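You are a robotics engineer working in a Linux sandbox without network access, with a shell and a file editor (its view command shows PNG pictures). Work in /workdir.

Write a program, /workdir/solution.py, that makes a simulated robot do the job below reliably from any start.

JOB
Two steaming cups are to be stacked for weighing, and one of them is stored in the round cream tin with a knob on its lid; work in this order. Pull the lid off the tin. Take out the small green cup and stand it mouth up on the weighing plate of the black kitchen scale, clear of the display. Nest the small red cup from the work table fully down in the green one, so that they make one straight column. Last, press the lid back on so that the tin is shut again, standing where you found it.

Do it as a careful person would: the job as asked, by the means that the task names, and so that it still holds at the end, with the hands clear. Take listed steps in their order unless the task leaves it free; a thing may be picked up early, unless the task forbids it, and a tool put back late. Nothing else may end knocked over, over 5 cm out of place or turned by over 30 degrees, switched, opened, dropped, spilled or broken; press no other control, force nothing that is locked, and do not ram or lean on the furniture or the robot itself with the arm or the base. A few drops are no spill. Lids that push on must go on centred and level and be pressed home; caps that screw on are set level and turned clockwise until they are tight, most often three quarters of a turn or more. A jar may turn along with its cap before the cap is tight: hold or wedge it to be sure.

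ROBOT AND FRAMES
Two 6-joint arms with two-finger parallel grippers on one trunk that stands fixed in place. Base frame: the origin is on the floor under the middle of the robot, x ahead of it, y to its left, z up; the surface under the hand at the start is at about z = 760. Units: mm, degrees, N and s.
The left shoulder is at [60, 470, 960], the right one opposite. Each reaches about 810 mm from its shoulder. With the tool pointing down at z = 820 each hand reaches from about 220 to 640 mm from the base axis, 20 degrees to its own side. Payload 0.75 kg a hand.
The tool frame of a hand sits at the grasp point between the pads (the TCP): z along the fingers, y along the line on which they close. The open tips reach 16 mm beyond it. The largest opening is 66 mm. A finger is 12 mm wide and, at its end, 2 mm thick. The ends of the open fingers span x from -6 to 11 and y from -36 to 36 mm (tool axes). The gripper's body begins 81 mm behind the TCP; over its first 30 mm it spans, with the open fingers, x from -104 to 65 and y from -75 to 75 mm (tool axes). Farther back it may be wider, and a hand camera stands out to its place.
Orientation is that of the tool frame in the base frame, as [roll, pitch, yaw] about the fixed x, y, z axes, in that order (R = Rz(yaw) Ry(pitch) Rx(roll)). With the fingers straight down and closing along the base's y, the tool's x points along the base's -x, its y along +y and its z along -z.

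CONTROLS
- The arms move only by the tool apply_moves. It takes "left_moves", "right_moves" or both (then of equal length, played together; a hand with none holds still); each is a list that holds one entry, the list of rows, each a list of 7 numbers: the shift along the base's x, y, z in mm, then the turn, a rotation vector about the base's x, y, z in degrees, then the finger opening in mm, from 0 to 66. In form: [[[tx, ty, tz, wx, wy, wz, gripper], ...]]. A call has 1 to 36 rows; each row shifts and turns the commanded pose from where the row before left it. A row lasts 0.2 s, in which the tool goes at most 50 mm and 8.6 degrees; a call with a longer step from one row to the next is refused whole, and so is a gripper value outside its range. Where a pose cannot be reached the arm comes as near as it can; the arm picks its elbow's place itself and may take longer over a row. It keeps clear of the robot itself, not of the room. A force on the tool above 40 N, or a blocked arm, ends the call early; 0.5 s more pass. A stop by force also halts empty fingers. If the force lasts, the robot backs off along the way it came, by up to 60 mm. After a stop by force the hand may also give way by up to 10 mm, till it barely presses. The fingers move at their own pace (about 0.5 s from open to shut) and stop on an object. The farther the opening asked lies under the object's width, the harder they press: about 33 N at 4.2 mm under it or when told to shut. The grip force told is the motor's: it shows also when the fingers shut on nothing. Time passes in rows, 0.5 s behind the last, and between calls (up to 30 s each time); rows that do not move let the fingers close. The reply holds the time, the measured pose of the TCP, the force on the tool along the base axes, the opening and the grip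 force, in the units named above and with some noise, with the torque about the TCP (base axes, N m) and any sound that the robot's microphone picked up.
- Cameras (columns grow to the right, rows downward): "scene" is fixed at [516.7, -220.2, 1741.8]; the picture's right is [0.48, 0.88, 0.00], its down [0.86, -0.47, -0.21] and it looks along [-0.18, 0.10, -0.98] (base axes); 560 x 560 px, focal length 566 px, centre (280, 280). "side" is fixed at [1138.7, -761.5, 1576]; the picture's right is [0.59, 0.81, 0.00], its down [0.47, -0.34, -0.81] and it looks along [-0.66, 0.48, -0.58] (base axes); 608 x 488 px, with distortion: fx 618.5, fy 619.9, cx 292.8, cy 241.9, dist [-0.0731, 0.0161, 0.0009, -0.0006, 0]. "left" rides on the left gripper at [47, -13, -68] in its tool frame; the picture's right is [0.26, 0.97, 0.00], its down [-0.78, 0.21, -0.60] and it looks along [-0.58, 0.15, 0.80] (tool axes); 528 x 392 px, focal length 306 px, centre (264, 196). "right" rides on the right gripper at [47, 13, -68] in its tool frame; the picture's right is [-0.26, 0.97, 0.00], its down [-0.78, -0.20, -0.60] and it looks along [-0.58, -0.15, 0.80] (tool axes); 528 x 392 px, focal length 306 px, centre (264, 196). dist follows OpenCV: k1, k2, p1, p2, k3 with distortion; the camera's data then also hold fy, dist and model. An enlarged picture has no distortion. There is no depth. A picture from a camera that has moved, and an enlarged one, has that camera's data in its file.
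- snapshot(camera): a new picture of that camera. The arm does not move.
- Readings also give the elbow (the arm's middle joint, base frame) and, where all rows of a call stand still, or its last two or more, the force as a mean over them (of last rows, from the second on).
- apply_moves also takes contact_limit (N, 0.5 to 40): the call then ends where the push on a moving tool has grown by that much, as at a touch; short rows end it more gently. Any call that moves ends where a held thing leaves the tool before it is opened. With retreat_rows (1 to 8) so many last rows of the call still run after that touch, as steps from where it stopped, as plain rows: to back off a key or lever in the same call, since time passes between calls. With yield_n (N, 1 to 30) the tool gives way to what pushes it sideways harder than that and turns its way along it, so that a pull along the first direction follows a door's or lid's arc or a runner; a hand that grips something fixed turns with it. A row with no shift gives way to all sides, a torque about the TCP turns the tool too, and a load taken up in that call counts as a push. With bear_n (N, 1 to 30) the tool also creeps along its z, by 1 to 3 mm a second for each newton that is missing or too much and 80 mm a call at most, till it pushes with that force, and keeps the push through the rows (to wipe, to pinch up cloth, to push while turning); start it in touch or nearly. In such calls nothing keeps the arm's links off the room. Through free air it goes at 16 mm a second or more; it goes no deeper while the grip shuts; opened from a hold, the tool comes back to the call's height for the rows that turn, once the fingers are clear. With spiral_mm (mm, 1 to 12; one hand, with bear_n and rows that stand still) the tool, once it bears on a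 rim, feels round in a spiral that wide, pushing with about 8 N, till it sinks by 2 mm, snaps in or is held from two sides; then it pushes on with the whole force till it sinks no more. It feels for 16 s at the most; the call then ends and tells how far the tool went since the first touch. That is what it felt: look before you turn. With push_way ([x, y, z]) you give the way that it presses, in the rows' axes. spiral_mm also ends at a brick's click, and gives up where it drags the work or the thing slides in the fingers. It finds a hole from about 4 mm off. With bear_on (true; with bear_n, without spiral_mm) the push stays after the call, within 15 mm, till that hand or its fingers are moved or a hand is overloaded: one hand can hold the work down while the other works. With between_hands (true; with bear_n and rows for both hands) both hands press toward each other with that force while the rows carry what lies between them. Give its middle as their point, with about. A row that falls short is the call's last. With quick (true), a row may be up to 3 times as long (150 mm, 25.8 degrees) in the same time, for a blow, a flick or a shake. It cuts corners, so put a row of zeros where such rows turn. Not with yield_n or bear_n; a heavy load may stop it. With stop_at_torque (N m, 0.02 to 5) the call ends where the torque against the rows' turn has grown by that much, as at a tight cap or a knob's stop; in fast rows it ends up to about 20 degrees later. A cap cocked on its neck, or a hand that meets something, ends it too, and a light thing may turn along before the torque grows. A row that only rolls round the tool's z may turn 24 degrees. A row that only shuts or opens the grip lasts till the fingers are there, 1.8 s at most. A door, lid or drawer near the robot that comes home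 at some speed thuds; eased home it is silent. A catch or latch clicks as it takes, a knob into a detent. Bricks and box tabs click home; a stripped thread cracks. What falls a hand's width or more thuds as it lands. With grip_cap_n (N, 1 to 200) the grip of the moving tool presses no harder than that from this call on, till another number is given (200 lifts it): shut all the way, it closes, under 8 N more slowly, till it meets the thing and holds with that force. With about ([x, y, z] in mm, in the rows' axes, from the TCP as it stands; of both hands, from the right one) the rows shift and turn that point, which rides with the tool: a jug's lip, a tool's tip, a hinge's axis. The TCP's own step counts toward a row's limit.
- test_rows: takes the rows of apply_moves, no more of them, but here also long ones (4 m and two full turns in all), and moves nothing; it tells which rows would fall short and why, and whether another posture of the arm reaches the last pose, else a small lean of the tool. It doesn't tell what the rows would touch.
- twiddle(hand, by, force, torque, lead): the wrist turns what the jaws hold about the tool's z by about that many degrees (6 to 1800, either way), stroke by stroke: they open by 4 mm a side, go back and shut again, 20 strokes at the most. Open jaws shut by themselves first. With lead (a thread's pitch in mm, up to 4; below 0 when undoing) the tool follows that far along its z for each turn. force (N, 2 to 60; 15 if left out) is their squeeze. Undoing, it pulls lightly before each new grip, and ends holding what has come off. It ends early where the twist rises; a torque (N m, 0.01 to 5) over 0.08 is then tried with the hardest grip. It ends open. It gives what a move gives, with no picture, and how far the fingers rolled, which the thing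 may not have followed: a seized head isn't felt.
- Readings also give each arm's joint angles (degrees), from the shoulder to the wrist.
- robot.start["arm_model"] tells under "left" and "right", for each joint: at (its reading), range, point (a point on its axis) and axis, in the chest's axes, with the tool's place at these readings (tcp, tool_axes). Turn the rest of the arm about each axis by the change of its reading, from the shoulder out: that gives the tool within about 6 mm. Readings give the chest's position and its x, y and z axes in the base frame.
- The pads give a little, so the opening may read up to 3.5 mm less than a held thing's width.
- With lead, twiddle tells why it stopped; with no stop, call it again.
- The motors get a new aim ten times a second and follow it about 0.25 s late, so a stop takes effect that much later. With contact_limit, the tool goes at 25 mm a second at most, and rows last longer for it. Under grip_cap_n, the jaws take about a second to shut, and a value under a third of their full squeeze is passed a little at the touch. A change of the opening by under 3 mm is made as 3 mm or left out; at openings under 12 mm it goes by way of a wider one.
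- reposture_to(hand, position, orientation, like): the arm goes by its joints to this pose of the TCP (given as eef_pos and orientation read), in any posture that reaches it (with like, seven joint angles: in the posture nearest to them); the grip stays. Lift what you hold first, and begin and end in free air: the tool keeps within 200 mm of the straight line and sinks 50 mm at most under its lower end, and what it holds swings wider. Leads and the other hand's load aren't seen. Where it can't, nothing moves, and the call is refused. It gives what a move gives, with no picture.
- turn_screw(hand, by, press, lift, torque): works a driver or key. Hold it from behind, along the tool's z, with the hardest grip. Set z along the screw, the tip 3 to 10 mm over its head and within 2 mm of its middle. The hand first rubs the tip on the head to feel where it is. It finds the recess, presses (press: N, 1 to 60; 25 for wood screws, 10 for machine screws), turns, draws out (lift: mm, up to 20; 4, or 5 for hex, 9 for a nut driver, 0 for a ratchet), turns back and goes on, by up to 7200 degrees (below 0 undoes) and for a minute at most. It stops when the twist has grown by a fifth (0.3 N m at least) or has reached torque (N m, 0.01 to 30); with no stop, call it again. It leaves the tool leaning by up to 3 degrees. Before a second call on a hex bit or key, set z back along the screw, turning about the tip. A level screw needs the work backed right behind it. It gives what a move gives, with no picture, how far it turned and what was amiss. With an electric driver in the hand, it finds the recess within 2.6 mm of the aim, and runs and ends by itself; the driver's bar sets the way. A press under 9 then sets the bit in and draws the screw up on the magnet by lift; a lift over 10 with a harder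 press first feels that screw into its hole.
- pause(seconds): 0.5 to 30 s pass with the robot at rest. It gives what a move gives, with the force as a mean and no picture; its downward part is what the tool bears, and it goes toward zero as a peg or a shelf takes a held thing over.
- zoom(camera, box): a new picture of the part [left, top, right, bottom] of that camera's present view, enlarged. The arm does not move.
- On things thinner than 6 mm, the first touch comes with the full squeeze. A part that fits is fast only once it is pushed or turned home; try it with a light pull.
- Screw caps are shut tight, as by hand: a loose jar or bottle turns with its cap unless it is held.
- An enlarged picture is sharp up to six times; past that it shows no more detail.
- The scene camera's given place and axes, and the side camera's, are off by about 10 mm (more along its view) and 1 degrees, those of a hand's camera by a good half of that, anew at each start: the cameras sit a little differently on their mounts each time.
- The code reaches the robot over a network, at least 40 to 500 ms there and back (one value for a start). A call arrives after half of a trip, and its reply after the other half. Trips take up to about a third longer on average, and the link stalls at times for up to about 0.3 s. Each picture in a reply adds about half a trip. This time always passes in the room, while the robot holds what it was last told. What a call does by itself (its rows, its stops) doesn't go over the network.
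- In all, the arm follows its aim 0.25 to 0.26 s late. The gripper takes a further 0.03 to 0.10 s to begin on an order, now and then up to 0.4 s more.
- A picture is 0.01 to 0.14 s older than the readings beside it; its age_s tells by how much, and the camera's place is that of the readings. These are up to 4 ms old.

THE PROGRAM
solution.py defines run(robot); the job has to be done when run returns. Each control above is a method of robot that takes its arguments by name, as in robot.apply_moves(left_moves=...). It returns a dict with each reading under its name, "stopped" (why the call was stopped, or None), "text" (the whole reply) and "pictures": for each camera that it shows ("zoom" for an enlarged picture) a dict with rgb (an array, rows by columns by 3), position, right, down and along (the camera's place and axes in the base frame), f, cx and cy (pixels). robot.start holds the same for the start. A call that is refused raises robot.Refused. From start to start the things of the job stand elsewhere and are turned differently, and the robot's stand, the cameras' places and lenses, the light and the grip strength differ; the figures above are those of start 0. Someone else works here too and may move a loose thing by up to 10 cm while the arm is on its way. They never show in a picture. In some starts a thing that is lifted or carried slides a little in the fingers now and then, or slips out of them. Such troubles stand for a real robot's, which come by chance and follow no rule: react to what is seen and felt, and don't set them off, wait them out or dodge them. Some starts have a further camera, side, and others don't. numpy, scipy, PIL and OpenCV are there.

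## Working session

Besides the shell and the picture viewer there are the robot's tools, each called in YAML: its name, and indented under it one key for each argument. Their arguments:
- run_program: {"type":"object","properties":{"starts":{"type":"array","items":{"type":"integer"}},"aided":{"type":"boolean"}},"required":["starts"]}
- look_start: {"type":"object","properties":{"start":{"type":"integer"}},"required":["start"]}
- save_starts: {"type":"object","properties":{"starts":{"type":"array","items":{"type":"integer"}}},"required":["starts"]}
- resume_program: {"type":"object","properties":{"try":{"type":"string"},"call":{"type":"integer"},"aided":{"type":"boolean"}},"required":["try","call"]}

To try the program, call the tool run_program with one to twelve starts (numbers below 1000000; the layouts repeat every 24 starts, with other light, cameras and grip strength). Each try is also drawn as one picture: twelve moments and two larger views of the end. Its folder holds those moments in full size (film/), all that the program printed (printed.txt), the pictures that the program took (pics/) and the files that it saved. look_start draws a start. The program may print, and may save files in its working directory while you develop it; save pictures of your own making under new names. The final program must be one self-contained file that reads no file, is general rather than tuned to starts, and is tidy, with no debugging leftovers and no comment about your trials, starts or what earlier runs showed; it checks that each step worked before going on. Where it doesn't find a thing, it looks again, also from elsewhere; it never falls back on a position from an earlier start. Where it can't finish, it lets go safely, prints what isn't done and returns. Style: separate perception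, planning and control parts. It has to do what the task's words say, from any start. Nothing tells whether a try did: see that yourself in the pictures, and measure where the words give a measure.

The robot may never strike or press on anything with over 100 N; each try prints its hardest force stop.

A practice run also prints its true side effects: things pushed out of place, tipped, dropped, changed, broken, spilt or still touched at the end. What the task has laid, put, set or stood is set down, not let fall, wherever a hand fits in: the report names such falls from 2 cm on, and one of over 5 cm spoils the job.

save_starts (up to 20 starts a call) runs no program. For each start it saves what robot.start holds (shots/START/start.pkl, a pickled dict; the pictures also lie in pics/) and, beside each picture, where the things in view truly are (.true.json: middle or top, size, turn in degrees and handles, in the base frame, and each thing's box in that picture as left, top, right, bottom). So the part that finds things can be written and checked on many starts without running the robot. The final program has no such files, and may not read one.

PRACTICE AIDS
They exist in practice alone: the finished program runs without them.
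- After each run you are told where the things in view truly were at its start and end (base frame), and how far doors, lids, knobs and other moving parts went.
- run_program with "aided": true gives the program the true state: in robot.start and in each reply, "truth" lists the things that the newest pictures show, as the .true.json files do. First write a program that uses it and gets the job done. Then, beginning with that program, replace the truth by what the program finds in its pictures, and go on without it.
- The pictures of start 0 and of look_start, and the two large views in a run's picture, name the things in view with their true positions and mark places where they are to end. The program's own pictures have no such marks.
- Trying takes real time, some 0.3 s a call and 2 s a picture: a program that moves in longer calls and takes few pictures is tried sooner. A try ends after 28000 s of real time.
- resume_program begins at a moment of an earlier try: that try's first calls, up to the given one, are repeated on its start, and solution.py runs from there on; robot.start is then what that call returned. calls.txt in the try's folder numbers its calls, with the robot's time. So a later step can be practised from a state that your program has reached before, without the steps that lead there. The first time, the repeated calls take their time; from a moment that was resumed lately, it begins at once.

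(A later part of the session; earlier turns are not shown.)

View /workdir/view/scene0.png

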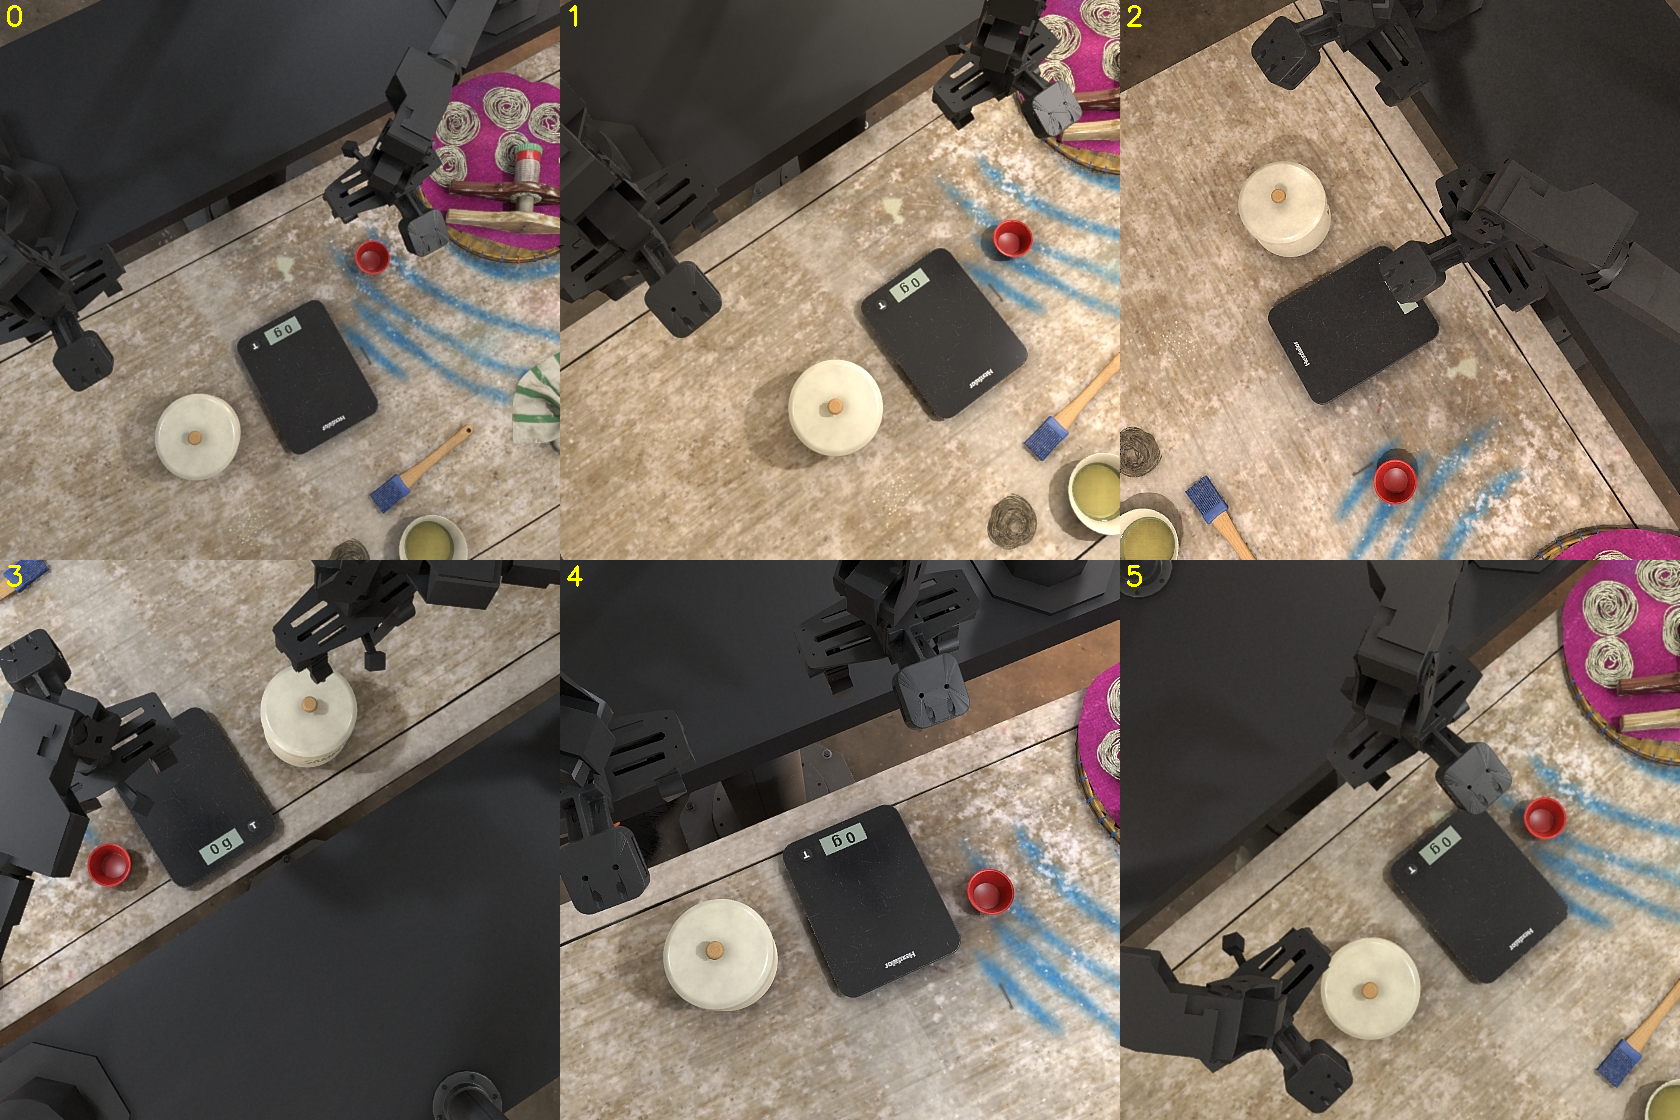

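View /workdir/view/scene1.png

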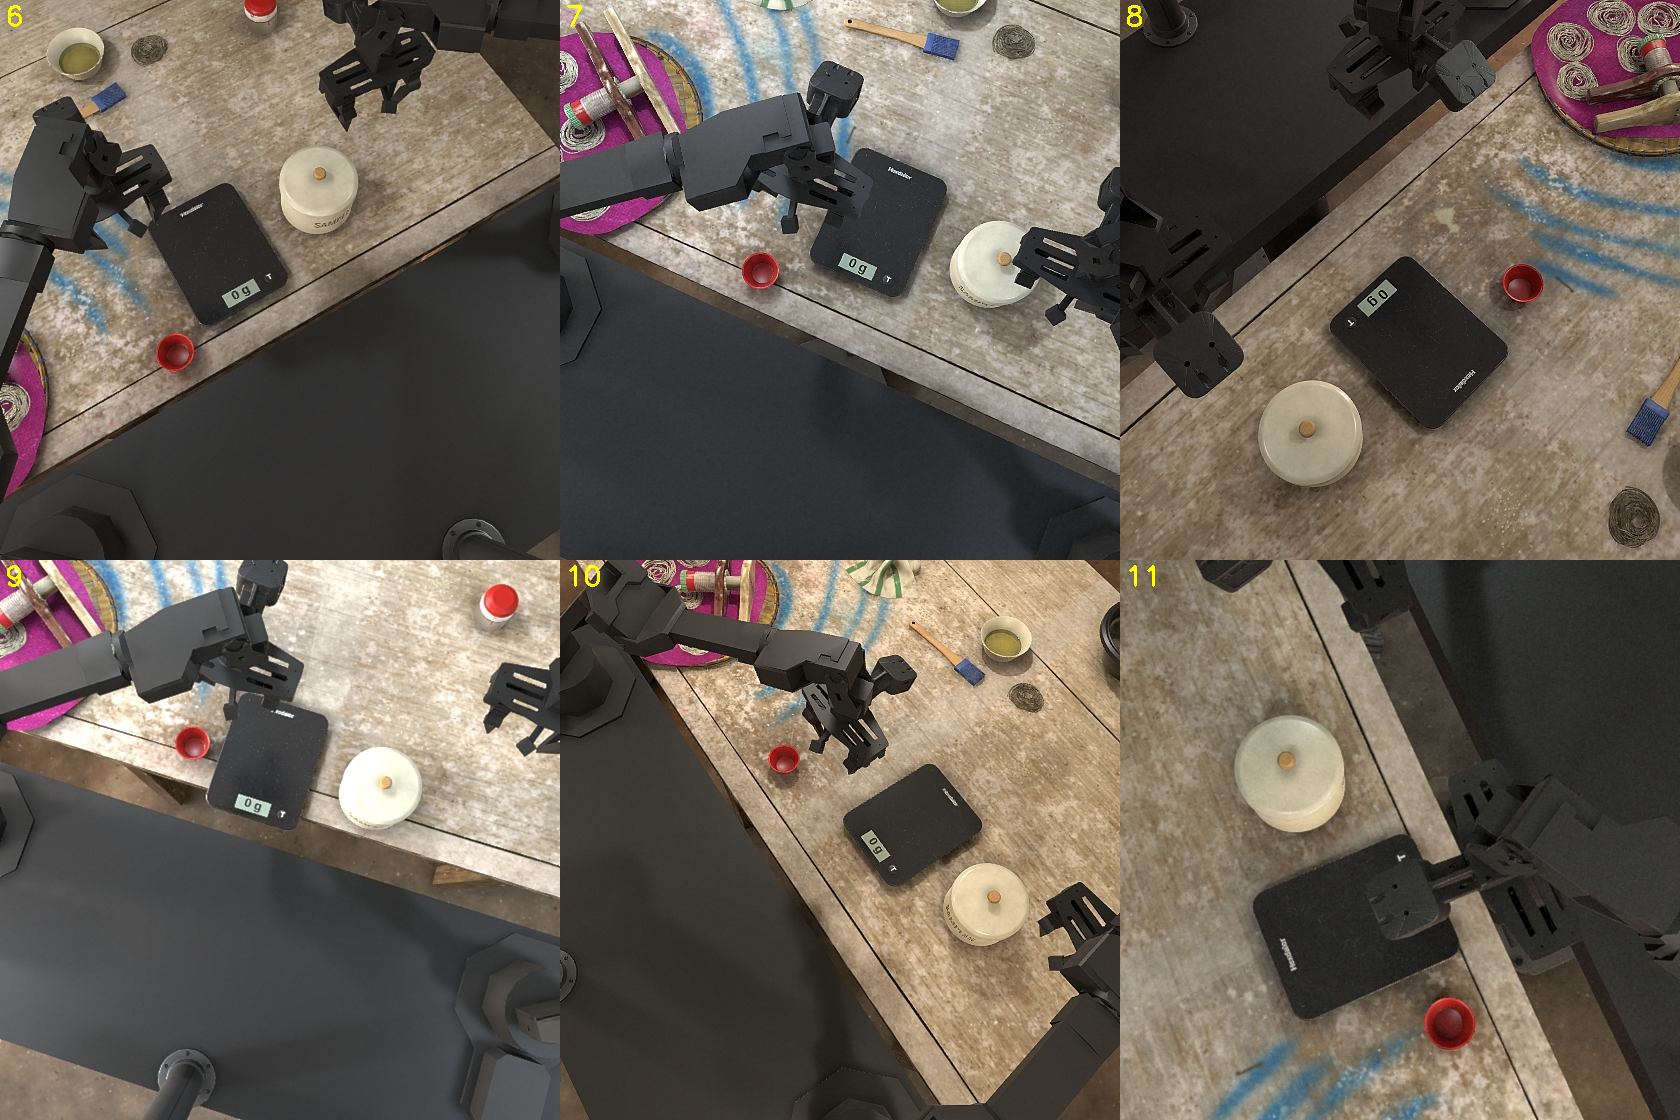

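View /workdir/view/scene2.png

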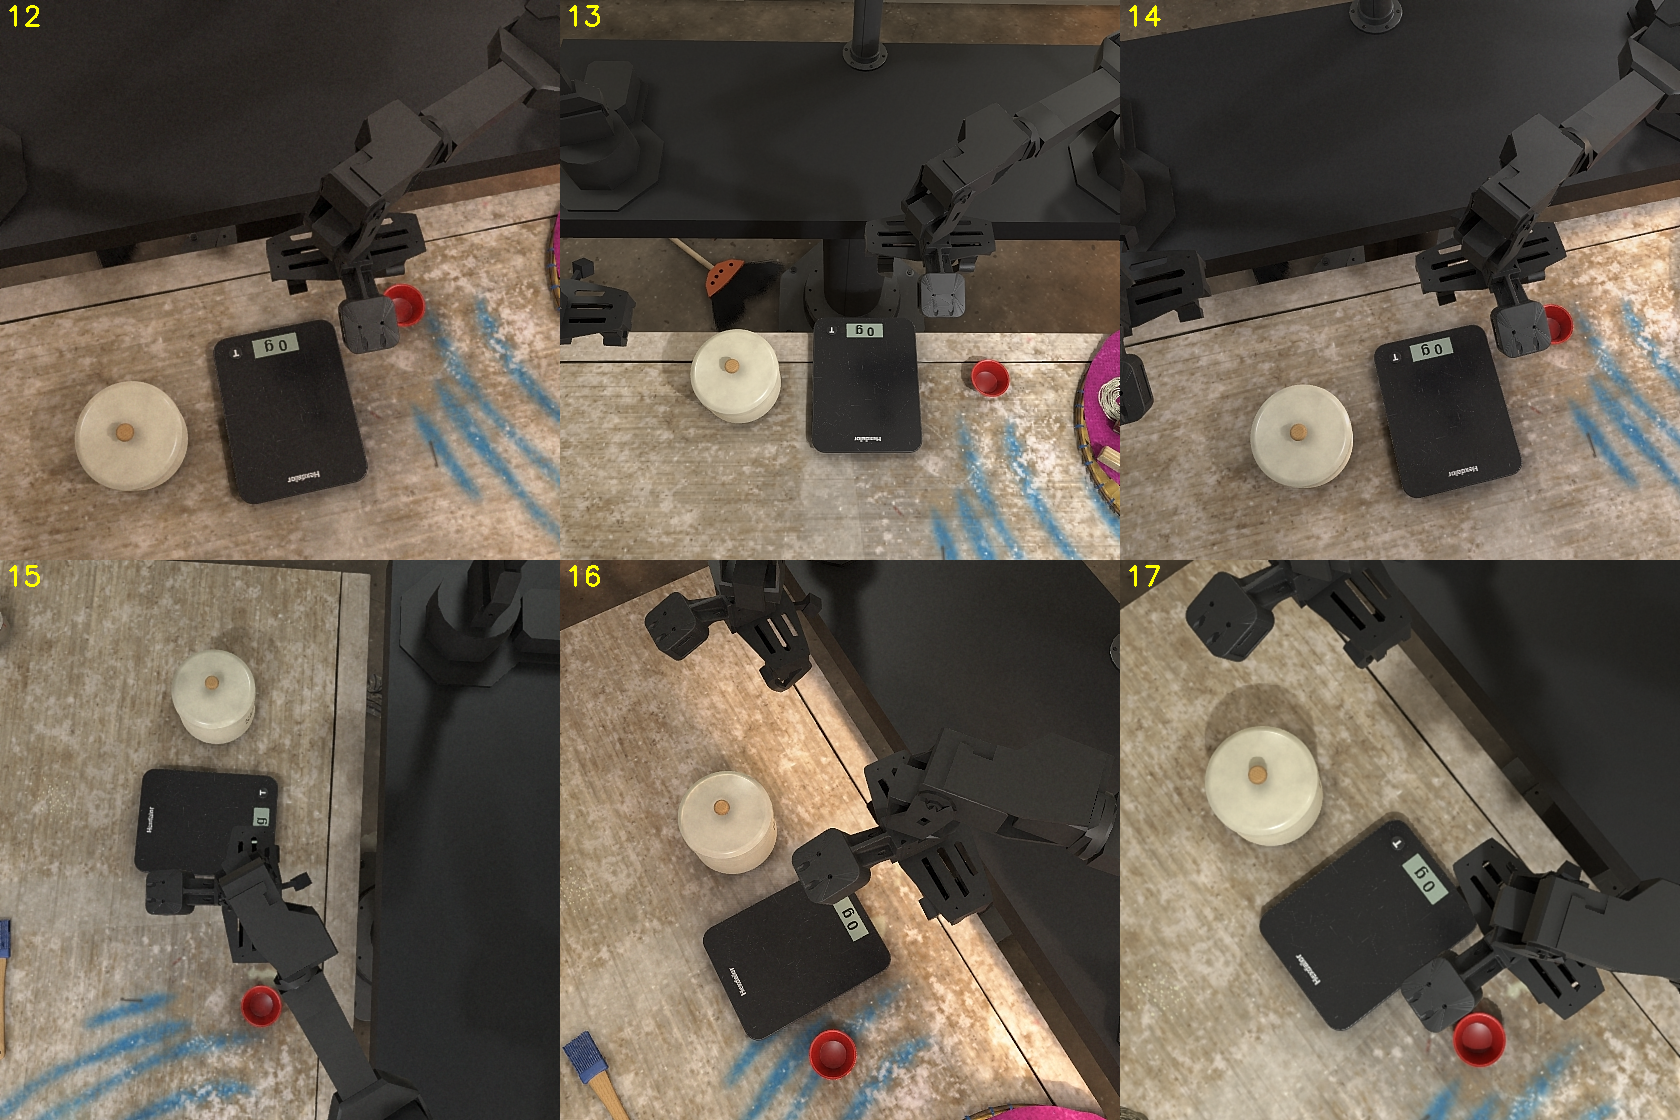

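View /workdir/view/scene3.png

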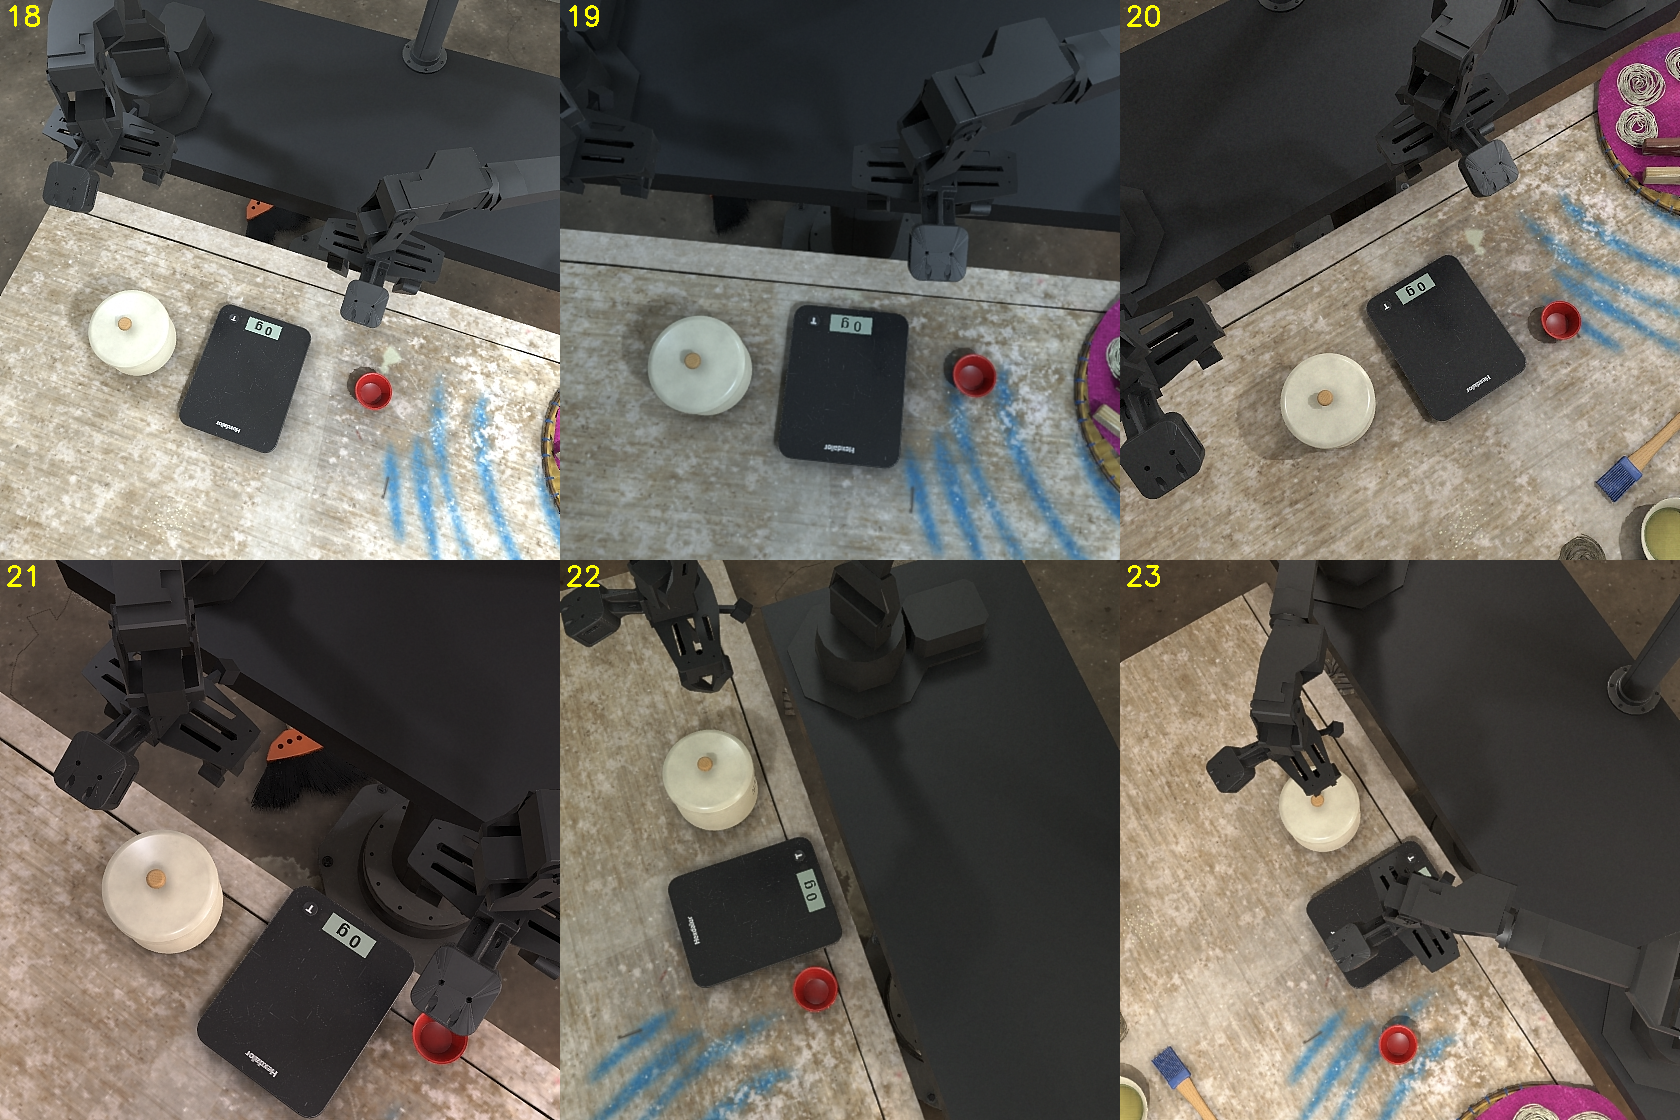

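```bash
cd /workdir; cat > dev/lib0.py <<'E'
import numpy as np, cv2, json, pickle
from scipy.spatial.transform import Rotation as Rot
np.set_printoptions(precision=1, suppress=True, linewidth=200)
DOWN = np.diag([-1., 1., -1.])
def Rof(rpy): return Rot.from_euler('xyz', rpy, degrees=True).as_matrix()
def yawR(a, pitch=0): return Rot.from_euler('z', a, degrees=True).as_matrix() @ Rot.from_euler('y', pitch, degrees=True).as_matrix() @ DOWN
class B:
    def __init__(s, robot):
        s.r = robot; s.last = robot.start; s.log=[]
        s.grip = {h: 66. for h in ('left','right')}
        s.truth = robot.start.get('truth')
    def pos(s,h): return np.array(s.last[h+'_eef_pos'])
    def R(s,h): return Rof(s.last[h+'_orientation'])
    def upd(s, r, h=None, tag=''):
        s.last = r
        if r.get('truth'): s.truth = r['truth']
        s.log.append((tag,r))
        if h: print(tag, 't=%.1f'%r['clock'], h, r[h+'_eef_pos'], r[h+'_orientation'], 'F', r[h+'_contact_force'], 'T', r[h+'_torque'], 'w', r[h+'_width'], r[h+'_grasp_force'], 'stop', r['stopped'], list(r.get('pictures',{})))
        return r
    def rel(s, h, d=(0,0,0), w=(0,0,0), g=None, step=35, still=0, tag='', **kw):
        d=np.array(d,float); w=np.array(w,float)
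        if g is not None: s.grip[h]=g
        n=int(max(1,np.ceil(np.linalg.norm(d)/step), np.ceil(np.linalg.norm(w)/7)))
        rows=[list(d/n)+list(w/n)+[s.grip[h]]]*n+[[0]*6+[s.grip[h]]]*still
        rows=[[float(x) for x in r] for r in rows]
        return s.upd(s.r.apply_moves(**{h+'_moves':[rows]}, **kw), h, tag)
    def goto(s,h,p,R=None,**kw):
        w=(0,0,0) if R is None else Rot.from_matrix(R@s.R(h).T).as_rotvec(degrees=True)
        return s.rel(h,np.array(p)-s.pos(h),w,**kw)
    def thing(s,name):
        t=s.truth
        if isinstance(t,dict): t=t['things']
        return [x for x in t if x['name']==name]
    def save(s): pickle.dump(s.log,open('log.pkl','wb'))
E
cat > dev/e1.py <<'E'
def run(robot):
    b=B(robot)
    print([m for m in dir(robot) if not m.startswith('_')])
    print(type(b.truth), str(b.truth)[:600])
    k=np.array(b.thing('lid')[0]['handles'][0])
    h='right'
    r=b.rel(h,tag='zero'); print(r['text'])
    b.rel(h,tag='zero'); b.rel(h,tag='zero')
    b.rel('left',(0,150,0),tag='left away')
    b.goto(h,k+[0,0,100],yawR(0),tag='above'); print('target',k+[0,0,100])
    b.rel(h,tag='zero')
    b.rel(h,tag='zero')
    b.goto(h,k+[0,0,100],yawR(0),tag='above2')
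    b.goto(h,k+[0,0,100],yawR(0),tag='above3')
    r=b.upd(robot.snapshot(camera='right'),h,'snap'); print(r['text'])
    r=b.upd(robot.zoom(camera='right',box=[132,98,396,294]),h,'zoom'); print(r['text']); print({a:(v if a!='rgb' else v.shape) for a,v in r['pictures']['zoom'].items()})
    b.goto(h,k+[0,0,40],yawR(0),tag='lower')
    b.goto(h,k+[0,0,40],yawR(0),tag='lower')
    b.upd(robot.snapshot(camera='right'),h,'snap')
    b.rel(h,g=0,tag='close')
    b.upd(robot.snapshot(camera='right'),h,'snap')
    b.rel(h,g=40,tag='open')
    b.goto(h,k+[0,0,8],yawR(0),tag='lower',step=10)
    b.upd(robot.snapshot(camera='right'),h,'snap')
    r=b.upd(robot.zoom(camera='side',box=[150,200,450,440]),h,'zoom')
    b.save()
E
cat dev/lib0.py dev/e1.py > solution.py
```

```text
(no output)
```

run_program:
  starts: [4]
  aided: true

```text
start 4: the program crashed; ended at 9 s after 10 calls; force stops 0; side effects: none; picture: runs/003_start4/film.png
truly, at the start (base frame, mm): sample tin middle [411.0, -160.0, 800.0], turned -90.0 degrees; kitchen scale pan top [429.0, 40.0, 778.0], turned -90.0 degrees; steaming cup middle [470.0, 184.0, 775.0], turned -154.0 degrees; lid middle [411.0, -160.0, 848.0], turned -90.0 degrees; kitchen scale tare button middle [325.0, -15.0, 779.0], slid to -0.0 (shut 0.0, open 2.0); kitchen scale middle [411.0, 40.0, 769.0], turned -90.0 degrees
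truly, at the end (base frame, mm): sample tin middle [411.0, -160.0, 800.0], turned -90.0 degrees; kitchen scale pan top [429.0, 40.0, 778.0], turned -90.0 degrees; steaming cup middle [470.0, 184.0, 775.0], turned -154.0 degrees; lid middle [411.0, -160.0, 848.0], turned -90.0 degrees; kitchen scale tare button middle [325.0, -15.0, 779.0], slid to -0.0 (shut 0.0, open 2.0); kitchen scale middle [411.0, 40.0, 769.0], turned -90.0 degrees; raw noodle nest middle [367.0, 455.0, 769.0]; raw noodle nest middle [307.0, 513.0, 769.0]; dial middle [801.0, -270.0, 808.0], turned to 0.0 degrees (shut 0.0, open 355.0); noodle press barrel middle [455.0, 555.0, 799.0], turned -127.0 degrees; noodle press plunger middle [490.0, 528.0, 800.0], turned -127.0 degrees; kitchen timer middle [801.0, -270.0, 777.0], turned -90.0 degrees
truly, parts that move: kitchen scale tare button slides from 0 (shut) to 2 (open) mm: -0 at the start, -0 to -0 on the way, -0 at the end; dial turns from 0 (shut) to 355 (open) degrees: 0 at the start, 0 to 0 on the way, 0 at the end
n: [179.3, -0.2, 179.9]
left_contact_force: [-3.4, 6.9, -4.8]
left_mean force: [-2.92, 5.29, -4.01]
left_torque: [-0.28, -0.06, -0.03]
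left_width: 65.9
left_grasp_force: 0.0
left_joint angles: [60.1, 13.5, 0.0, 70.3, -0.1, 97.0, 59.9]
left_elbow: [124.3, 359.1, 1238.0]
right_eef_pos: [315.2, -162.6, 1094.7]
right_orientation: [-179.4, -0.3, -179.9]
right_contact_force: [1.1, 1.1, 1.2]
right_mean force: [1.35, 0.75, 1.49]
right_torque: [-0.02, 0.08, 0.01]
right_width: 65.9
right_grasp_force: 0.1
right_joint angles: [50.4, 9.0, 0.0, 71.9, -0.1, 99.8, 50.2]
right_elbow: [126.9, -389.1, 1247.0]
right joints allow a turn about the tool's z of: [120.0, -220.0]
chest position: [-0.0, -0.0, 960.1]
chest axes: [[1.0, 0.0, 0.0], [0.0, 1.0, 0.0], [0.0, 0.0, 1.0]]
zero t=1.6 right [315.2, -162.6, 1094.6] [-179.4, -0.3, -179.9] F [1.9, 1.4, 1.5] T [0.01, 0.09, 0.02] w 65.9 0.0 stop None []
zero t=2.4 right [315.2, -162.6, 1094.6] [-179.4, -0.3, -179.9] F [1.2, 1.0, 1.5] T [-0.02, 0.11, 0.02] w 65.9 0.0 stop None []
left away t=4.0 left [272.5, 249.3, 1071.7] [179.0, -0.7, 179.9] F [8.3, -10.4, 6.8] T [0.24, 0.29, 0.02] w 65.9 0.1 stop None []
above t=5.6 right [407.7, -162.2, 971.3] [179.6, 0.1, 179.9] F [-1.9, -0.6, 3.5] T [-0.3, 0.21, -0.05] w 65.9 0.0 stop None []
target [ 411. -160.  965.]
zero t=6.4 right [408.5, -161.6, 969.0] [179.6, 0.1, 179.9] F [-3.7, -1.7, 3.9] T [-0.32, 0.22, -0.02] w 65.9 0.1 stop None []
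zero t=7.2 right [408.5, -161.6, 968.8] [179.6, 0.1, 179.9] F [-3.4, -2.4, 4.1] T [-0.3, 0.21, -0.04] w 65.9 0.0 stop None []
above2 t=8.0 right [409.3, -161.3, 963.0] [-179.9, -0.2, 179.9] F [-12.1, -11.3, -2.2] T [-0.18, 0.39, -0.02] w 65.9 0.0 stop None []
above3 t=8.8 right [411.7, -159.5, 964.7] [179.8, 0.0, 179.9] F [-14.0, -13.1, -4.8] T [0.3, -0.17, 0.01] w 65.9 0.1 stop None []
Traceback (most recent call last):
  File "solution.py", line 49, in run
    r=b.upd(robot.snapshot(camera='right'),h,'snap'); print(r['text'])
  File "solution.py", line 18, in upd
    if h: print(tag, 't=%.1f'%r['clock'], h, r[h+'_eef_pos'], r[h+'_orientation'], 'F', r[h+'_contact_force'], 'T', r[h+'_torque'], 'w', r[h+'_width'], r[h+'_grasp_force'], 'stop', r['stopped'], list(r.get('pictures',{})))
                              ~^^^^^^^^^
KeyError: 'clock'
```

```bash
cd /workdir; ls -R runs/003_start4 | head -40; head -c 2500 runs/003_start4/printed.txt; cat runs/003_start4/calls.txt
```

```text
runs/003_start4:
calls.txt
film
film.png
pics
printed.txt
solution.py

runs/003_start4/film:
00_0s.png
01_0s.png
02_0s.png
03_6s.png
04_6s.png
05_6s.png
06_6s.png
07_6s.png
08_6s.png
09_9s.png
10_9s.png
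11_9s.png

runs/003_start4/pics:
000_left.json
000_left.png
000_right.json
000_right.png
000_scene.json
000_scene.png
000_side.json
000_side.png
011_right.json
011_right.png
['Refused', 'start']
<class 'list'> [{'name': 'sample tin', 'centre': [411.0, -160.0, 800.0], 'size': [126.0, 126.0, 80.0], 'yaw': -90.0, 'tilt': 0, 'foot_top_z': [760.0, 840.0]}, {'name': 'kitchen scale pan', 'top': [429.0, 40.0, 778.0], 'size': [146.0, 140.0], 'yaw': -90.0}, {'name': 'steaming cup', 'centre': [470.0, 184.0, 775.0], 'size': [61.0, 61.0, 29.0], 'yaw': -154.0, 'tilt': 0, 'foot_top_z': [760.0, 789.0]}, {'name': 'lid', 'centre': [411.0, -160.0, 848.0], 'size': [132.0, 132.0, 44.0], 'yaw': -90.0, 'tilt': 0, 'foot_top_z': [826.0, 870.0], 'handles': [[411.0, -160.0, 865.0]]}, {'name': 'kitchen scale tare button', 'cen
zero t=0.8 right [315.2, -162.6, 1094.7] [-179.4, -0.3, -179.9] F [1.1, 1.1, 1.2] T [-0.02, 0.08, 0.01] w 65.9 0.1 stop None []
clock: 0.8
left_eef_pos: [271.9, 103.1, 1070.6]
left_orientation: [179.3, -0.2, 179.9]
left_contact_force: [-3.4, 6.9, -4.8]
left_mean force: [-2.92, 5.29, -4.01]
left_torque: [-0.28, -0.06, -0.03]
left_width: 65.9
left_grasp_force: 0.0
left_joint angles: [60.1, 13.5, 0.0, 70.3, -0.1, 97.0, 59.9]
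left_elbow: [124.3, 359.1, 1238.0]
right_eef_pos: [315.2, -162.6, 1094.7]
right_orientation: [-179.4, -0.3, -179.9]
right_contact_force: [1.1, 1.1, 1.2]
right_mean force: [1.35, 0.75, 1.49]
right_torque: [-0.02, 0.08, 0.01]
right_width: 65.9
right_grasp_force: 0.1
right_joint angles: [50.4, 9.0, 0.0, 71.9, -0.1, 99.8, 50.2]
right_elbow: [126.9, -389.1, 1247.0]
right joints allow a turn about the tool's z of: [120.0, -220.0]
chest position: [-0.0, -0.0, 960.1]
chest axes: [[1.0, 0.0, 0.0], [0.0, 1.0, 0.0], [0.0, 0.0, 1.0]]
zero t=1.6 right [315.2, -162.6, 1094.6] [-179.4, -0.3, -179.9] F [1.9, 1.4, 1.5] T [0.01, 0.09, 0.02] w 65.9 0.0 stop None []
zero t=2.4 right [315.2, -162.6, 1094.6] [-179.4, -0.3, -179.9] F [1.2, 1.0, 1.5] T [-0.02, 0.11, 0.02] w 65.9 0.0 stop None []
left away t=4.0 left [272.5, 249.3, 1071.7] [179.0, -0.7, 179.9] F [8.3, -10.4, 6.8] T [0.24, 0.29, 0.02] w 65.9 0.1 stop None []
above t=5.6 right [407.7, -162.2, 971.3] [179.6, 0.1, 179.9] F [-1.9, -0.6, 3.5] T [-0.3, 0.21, -0.05] w 65.9 0.0 stop None []
target [ 411. -160.  965.]
zero t=6.4 right [408.5, -161.6, 969.0] [179.6, 0.1, 179.9] F [-3.7, -1.7, 3.9] T [-0.32, 0.22, -0.02] w 65.9 0.1 stop None []
zero t=7.2 right [408.5, -161.6, 968.8] [179.6, 0.1, 179.9] F [-3.4, -2.4, 4.1] T [-0.3, 0.21, -0.04] w 65.9 0.0 stop None []
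above2 t=8.0 right [409.3, -161.3, 963.0] [-179.9, -0.2, 179.9] F [-12.1, -11.3, -2.2] T [-0.18, 0.39, -0.02] w 65.9 1 0.8 s apply_moves
2 1.6 s apply_moves
3 2.4 s apply_moves
4 4.0 s apply_moves
5 5.6 s apply_moves
6 6.4 s apply_moves
7 7.2 s apply_moves
8 8.0 s apply_moves
9 8.8 s apply_moves
10 8.9 s snapshot
```

```bash
cd /workdir; cat > dev/lib0.py <<'E'
import numpy as np, cv2, json, pickle
from scipy.spatial.transform import Rotation as Rot
np.set_printoptions(precision=1, suppress=True, linewidth=200)
DOWN = np.diag([-1., 1., -1.])
def Rof(rpy): return Rot.from_euler('xyz', rpy, degrees=True).as_matrix()
def yawR(a, pitch=0): return Rot.from_euler('z', a, degrees=True).as_matrix() @ Rot.from_euler('y', pitch, degrees=True).as_matrix() @ DOWN
class B:
    def __init__(s, robot):
        s.r = robot; s.last = robot.start; s.log=[]
        s.grip = {h: (66. if robot.start[h+'_width']>60 else 0.) for h in ('left','right')}
        s.truth = robot.start.get('truth')
        s.cp={h:s.pos(h) for h in ('left','right')}
        s.cR={h:s.R(h) for h in ('left','right')}
    def pos(s,h): return np.array(s.last[h+'_eef_pos'])
    def R(s,h): return Rof(s.last[h+'_orientation'])
    def upd(s, r, h=None, tag=''):
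        if 'clock' in r: s.last = r
        if r.get('truth'): s.truth = r['truth']
        s.log.append((tag,r,s.last))
        if h and 'clock' in r: print(tag, 't=%.1f'%r['clock'], h, r[h+'_eef_pos'],'err',s.pos(h)-s.cp[h], r[h+'_orientation'], 'F', r[h+'_contact_force'], 'T', r[h+'_torque'], 'w', r[h+'_width'], r[h+'_grasp_force'], 'stop', r['stopped'], [l for l in r['text'].split('\n') if not l.startswith(('left','right','chest','clock'))])
        return r
    def snap(s,c,tag='snap'): return s.upd(s.r.snapshot(camera=c),None,tag)
    def zoom(s,c,box,tag='zoom'): return s.upd(s.r.zoom(camera=c,box=[int(x) for x in box]),None,tag)
    def rel(s, h, d=(0,0,0), w=(0,0,0), g=None, step=35, still=0, tag='', **kw):
        d=np.array(d,float); w=np.array(w,float)
        if g is not None: s.grip[h]=g
        n=int(max(1,np.ceil(np.linalg.norm(d)/step), np.ceil(np.linalg.norm(w)/7)))
        rows=[list(d/n)+list(w/n)+[s.grip[h]]]*n+[[0]*6+[s.grip[h]]]*still
        rows=[[float(x) for x in r] for r in rows]
        s.cp[h]=s.cp[h]+d; s.cR[h]=Rot.from_rotvec(w,degrees=True).as_matrix()@s.cR[h]
        r=s.upd(s.r.apply_moves(**{h+'_moves':[rows]}, **kw), h, tag)
        if r['stopped']:
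            s.cp[h]=s.pos(h); s.cR[h]=s.R(h)
        return r
    def goto(s,h,p,R=None,**kw):
        w=(0,0,0) if R is None else Rot.from_matrix(R@s.cR[h].T).as_rotvec(degrees=True)
        return s.rel(h,np.array(p)-s.cp[h],w,**kw)
    def thing(s,name):
        return [x for x in s.truth if x['name']==name]
    def tell(s):
        print('   TRUTH',[(t['name'],t.get('centre'),t.get('tilt')) for t in s.truth if t['name'] in ('lid','sample tin') or 'cup' in t['name']])
    def save(s): pickle.dump(s.log,open('log.pkl','wb'))
E
cat > dev/e1.py <<'E'
def run(robot):
    b=B(robot)
    k=np.array(b.thing('lid')[0]['handles'][0])
    h='right'
    b.rel('left',(0,150,0),tag='left away')
    b.goto(h,k+[0,0,100],yawR(0),tag='above',still=2)
    r=b.snap('right'); print(r['text'], r.keys())
    r=b.zoom('right',[132,98,396,294]); print(r['text']); print({a:(v if a!='rgb' else v.shape) for a,v in r['pictures']['zoom'].items()})
    b.goto(h,k+[0,0,45],yawR(0),tag='lower',still=2)
    b.snap('right')
    b.rel(h,g=0,tag='close')
    b.snap('right')
    b.rel(h,g=20,tag='open')
    b.snap('right')
    b.rel(h,g=50,tag='open')
    b.goto(h,k+[0,0,8],yawR(0),tag='lower',step=10,still=2)
    b.snap('right')
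    r=b.zoom('side',[150,200,450,440])
    b.save()
E
cat dev/lib0.py dev/e1.py > solution.py
```

```text
(no output)
```

run_program:
  starts: [4]
  aided: true

```text
start 4: the program ran to its end; ended at 11 s after 14 calls; force stops 0; side effects: none; picture: runs/004_start4/film.png
truly, at the start (base frame, mm): sample tin middle [411.0, -160.0, 800.0], turned -90.0 degrees; kitchen scale pan top [429.0, 40.0, 778.0], turned -90.0 degrees; steaming cup middle [470.0, 184.0, 775.0], turned -154.0 degrees; lid middle [411.0, -160.0, 848.0], turned -90.0 degrees; kitchen scale tare button middle [325.0, -15.0, 779.0], slid to -0.0 (shut 0.0, open 2.0); kitchen scale middle [411.0, 40.0, 769.0], turned -90.0 degrees
truly, at the end (base frame, mm): sample tin middle [411.0, -160.0, 800.0], turned -90.0 degrees; kitchen scale pan top [429.0, 40.0, 778.0], turned -90.0 degrees; steaming cup middle [470.0, 184.0, 775.0], turned -154.0 degrees; lid middle [411.0, -160.0, 848.0], turned -90.0 degrees; kitchen scale tare button middle [325.0, -15.0, 779.0], slid to -0.0 (shut 0.0, open 2.0); kitchen scale middle [411.0, 40.0, 769.0], turned -90.0 degrees; raw noodle nest middle [367.0, 455.0, 769.0]; raw noodle nest middle [307.0, 513.0, 769.0]; dial middle [801.0, -270.0, 808.0], turned to 0.0 degrees (shut 0.0, open 355.0); kitchen timer middle [801.0, -270.0, 777.0], turned -90.0 degrees; noodle press barrel middle [455.0, 555.0, 799.0], turned -127.0 degrees; noodle press plunger middle [490.0, 528.0, 800.0], turned -127.0 degrees
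truly, parts that move: kitchen scale tare button slides from 0 (shut) to 2 (open) mm: -0 at the start, -0 to -0 on the way, -0 at the end; dial turns from 0 (shut) to 355 (open) degrees: 0 at the start, 0 to 0 on the way, 0 at the end
left away t=1.6 left [272.2, 249.6, 1071.1] err [ 0.4 -3.3  0.6] [179.0, -0.8, 179.9] F [9.5, -10.5, 7.1] T [0.23, 0.31, 0.03] w 65.9 0.0 stop None []
above t=3.6 right [409.0, -160.5, 970.0] err [-2.  -0.5  5. ] [179.6, 0.4, 180.0] F [1.0, 0.5, 5.9] T [-0.27, 0.33, -0.05] w 65.9 0.0 stop None []
taken dict_keys(['stopped', 'text', 'taken', 'truth', 'pictures'])
2.00 times; it has an f, cx and cy of its own
{'position': array([ 361.8, -148.1, 1037.9]), 'right': array([0.3, 1. , 0. ]), 'down': array([ 0.8, -0.2,  0.6]), 'along': array([ 0.6, -0.1, -0.8]), 'f': 612.8, 'cx': 264.0, 'cy': 196.0, 'age_s': 0.109, 'rgb': (392, 528, 3)}
lower t=5.3 right [409.0, -160.7, 916.0] err [-2.  -0.7  6. ] [179.4, 0.6, 179.9] F [2.7, 3.1, 5.9] T [-0.23, 0.29, -0.05] w 65.9 0.0 stop None []
close t=6.7 right [408.7, -160.9, 915.3] err [-2.3 -0.9  5.3] [179.4, 0.4, -180.0] F [2.6, 2.9, 5.9] T [-0.29, 0.23, -0.01] w 0.0 15.0 stop None []
open t=7.8 right [408.5, -160.8, 915.0] err [-2.5 -0.8  5. ] [179.3, 0.3, 180.0] F [-4.7, -2.6, 2.4] T [-0.03, -0.04, -0.02] w 20.0 0.1 stop None []
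open t=9.0 right [408.9, -161.0, 914.7] err [-2.1 -1.   4.7] [179.4, 0.5, 180.0] F [1.2, 1.3, 6.2] T [-0.19, 0.3, -0.03] w 50.0 0.0 stop None []
lower t=10.8 right [409.2, -161.1, 879.3] err [-1.8 -1.1  6.3] [179.5, 0.4, 180.0] F [3.8, 3.1, 6.4] T [-0.24, 0.24, -0.01] w 50.0 0.1 stop None []
```

```bash
cd /workdir; ls runs/004_start4 runs/004_start4/pics; cat > dev/mont.py <<'E'
import sys, cv2, numpy as np, glob, os
def mont(files,out,cols=3,w=528):
    ims=[]
    for f in files:
        im=cv2.imread(f) if isinstance(f,str) else f
        s=w/im.shape[1]; im=cv2.resize(im,None,fx=s,fy=s,interpolation=cv2.INTER_AREA if s<1 else cv2.INTER_CUBIC)
        if isinstance(f,str): cv2.putText(im,os.path.basename(f)[:-4],(4,16),0,0.5,(0,255,255),1)
        ims.append(im)
    rows=[]
    for i in range(0,len(ims),cols):
        r=ims[i:i+cols]; H=max(x.shape[0] for x in r)
        r=[cv2.copyMakeBorder(x,0,H-x.shape[0],0,w-x.shape[1],0) for x in r]
        while len(r)<cols: r.append(np.zeros_like(r[0]))
        rows.append(np.hstack(r))
    cv2.imwrite(out,np.vstack(rows))
if __name__=='__main__':
    run=glob.glob(f'/workdir/runs/{sys.argv[1]}_*')[0]
    fs=sorted(glob.glob(run+'/pics/*.png'))
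    fs=[f for f in fs if not os.path.basename(f).startswith('000')]
    if len(sys.argv)>2 and sys.argv[2]!='all':
        ids=[int(x) for x in sys.argv[2].split(',')]
        fs=[f for f in fs if int(os.path.basename(f)[:3]) in ids]
    mont(fs,'/workdir/view/m.png',int(sys.argv[3]) if len(sys.argv)>3 else 3,int(sys.argv[4]) if len(sys.argv)>4 else 528)
E
python3 dev/mont.py 004
```

```text
runs/004_start4:
calls.txt
film
film.png
log.pkl
pics
printed.txt
solution.py

runs/004_start4/pics:
000_left.json
000_left.png
000_right.json
000_right.png
000_scene.json
000_scene.png
000_side.json
000_side.png
003_right.json
003_right.png
004_zoom.json
004_zoom.png
007_right.json
007_right.png
009_right.json
009_right.png
011_right.json
011_right.png
015_right.json
015_right.png
016_zoom.json
016_zoom.png
```

View /workdir/view/m.png

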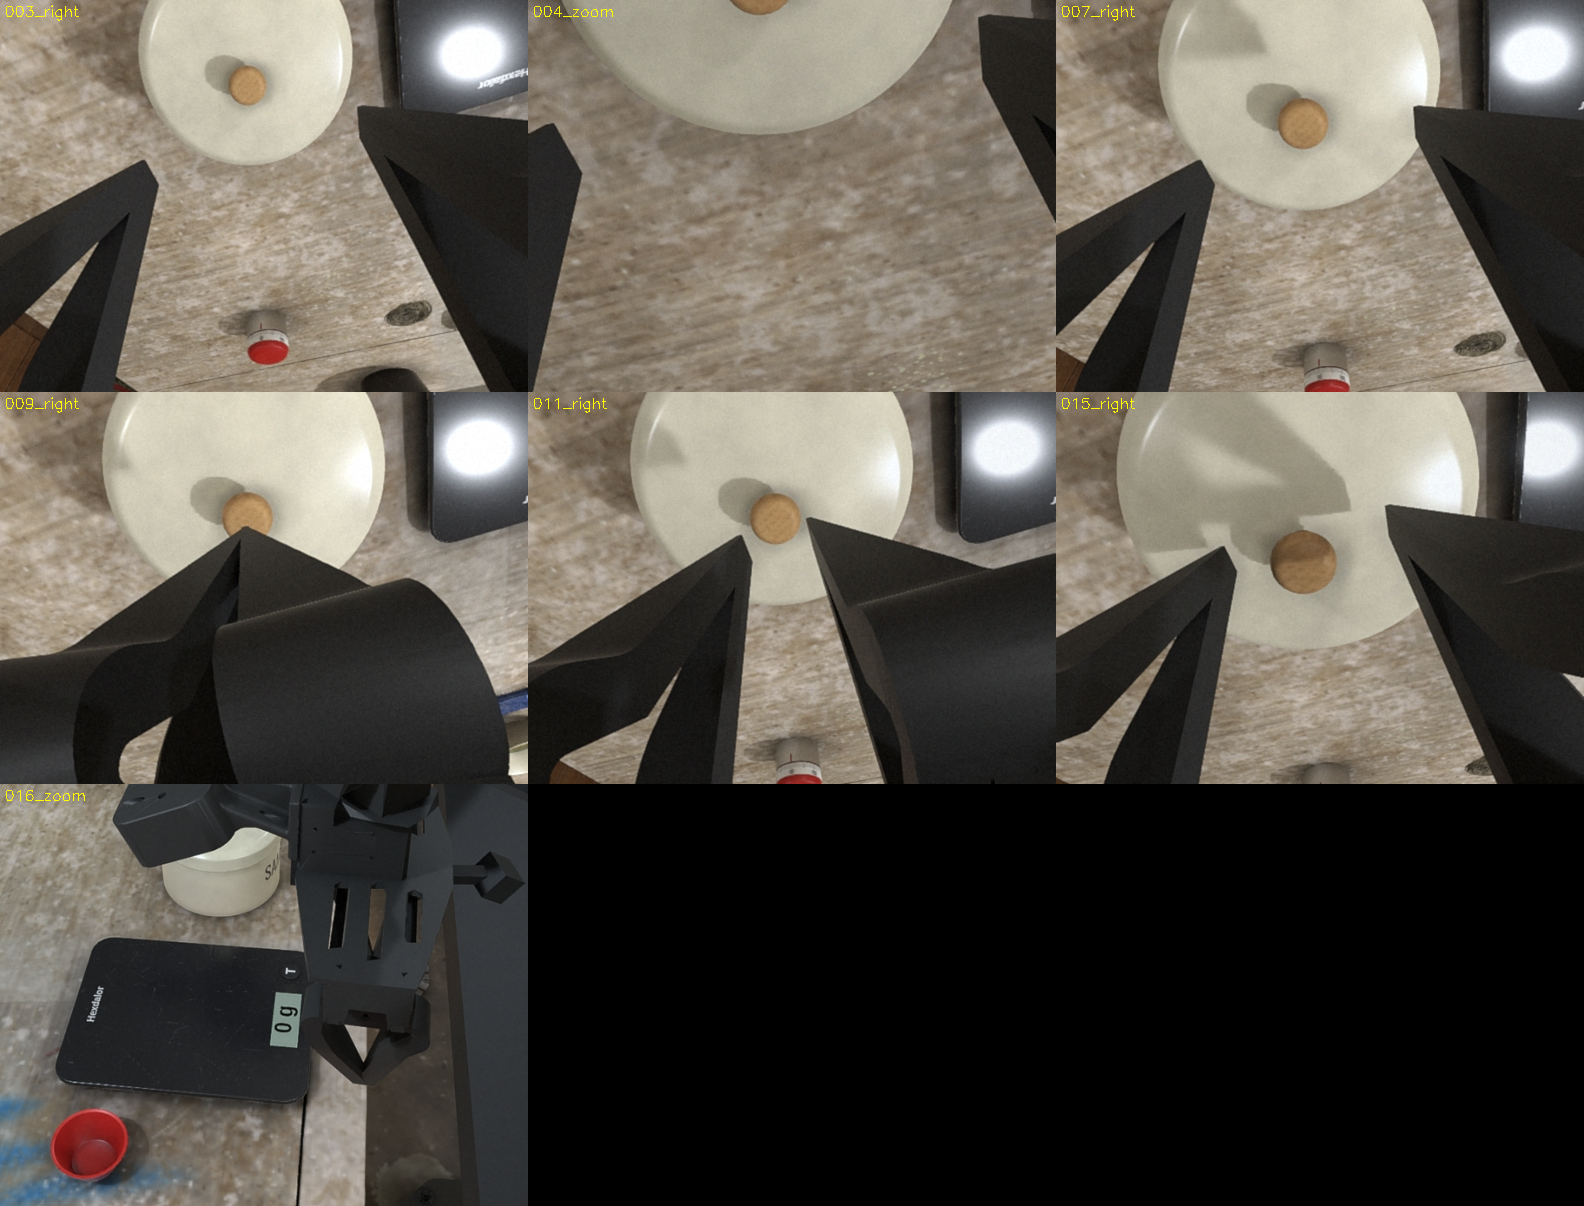

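```bash
cd /workdir; cat >> dev/lib0.py <<'E'
def proj(pic,P):
    d=np.array(P,float)-pic['position']; z=d@pic['along']
    return np.stack([pic['cx']+pic['f']*(d@pic['right'])/z, pic['cy']+pic['f']*(d@pic['down'])/z],-1)
def zoom_at(b,cam,P,size):
    pic=b.r.start['pictures'][cam]; u=proj(pic,P); r=size*pic['f']/((np.array(P)-pic['position'])@pic['along'])/2
    H,W=pic['rgb'].shape[:2]
    return b.zoom(cam,[max(0,u[0]-r),max(0,u[1]-r*H/W),min(W,u[0]+r),min(H,u[1]+r*H/W)])
E
cat > dev/e1.py <<'E'
def run(robot):
    b=B(robot)
    k=np.array(b.thing('lid')[0]['handles'][0])
    h='right'
    zoom_at(b,'side',k-[0,0,40],220)
    zoom_at(b,'side',b.thing('steaming cup')[0]['centre'],120)
    b.rel('left',(0,150,0),tag='left away')
    b.goto(h,k+[0,0,60],yawR(0),tag='above',still=2,g=50)
    b.goto(h,k+[0,0,-5],yawR(0),tag='lower',step=10,still=2)
    b.snap('right')
    b.rel(h,g=0,tag='close')
    b.snap('right'); b.tell()
    zoom_at(b,'side',k-[0,0,40],260)
    for i in range(5):
        b.rel(h,(0,0,6),tag='up',still=2)
        b.snap('scene'); b.tell()
    zoom_at(b,'side',k-[0,0,40],260)
    b.rel(h,(0,0,30),tag='up',still=2)
    b.snap('right'); b.tell()
    zoom_at(b,'side',k-[0,0,40],260)
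    b.save()
E
cat dev/lib0.py dev/e1.py > solution.py
```

```text
(no output)
```

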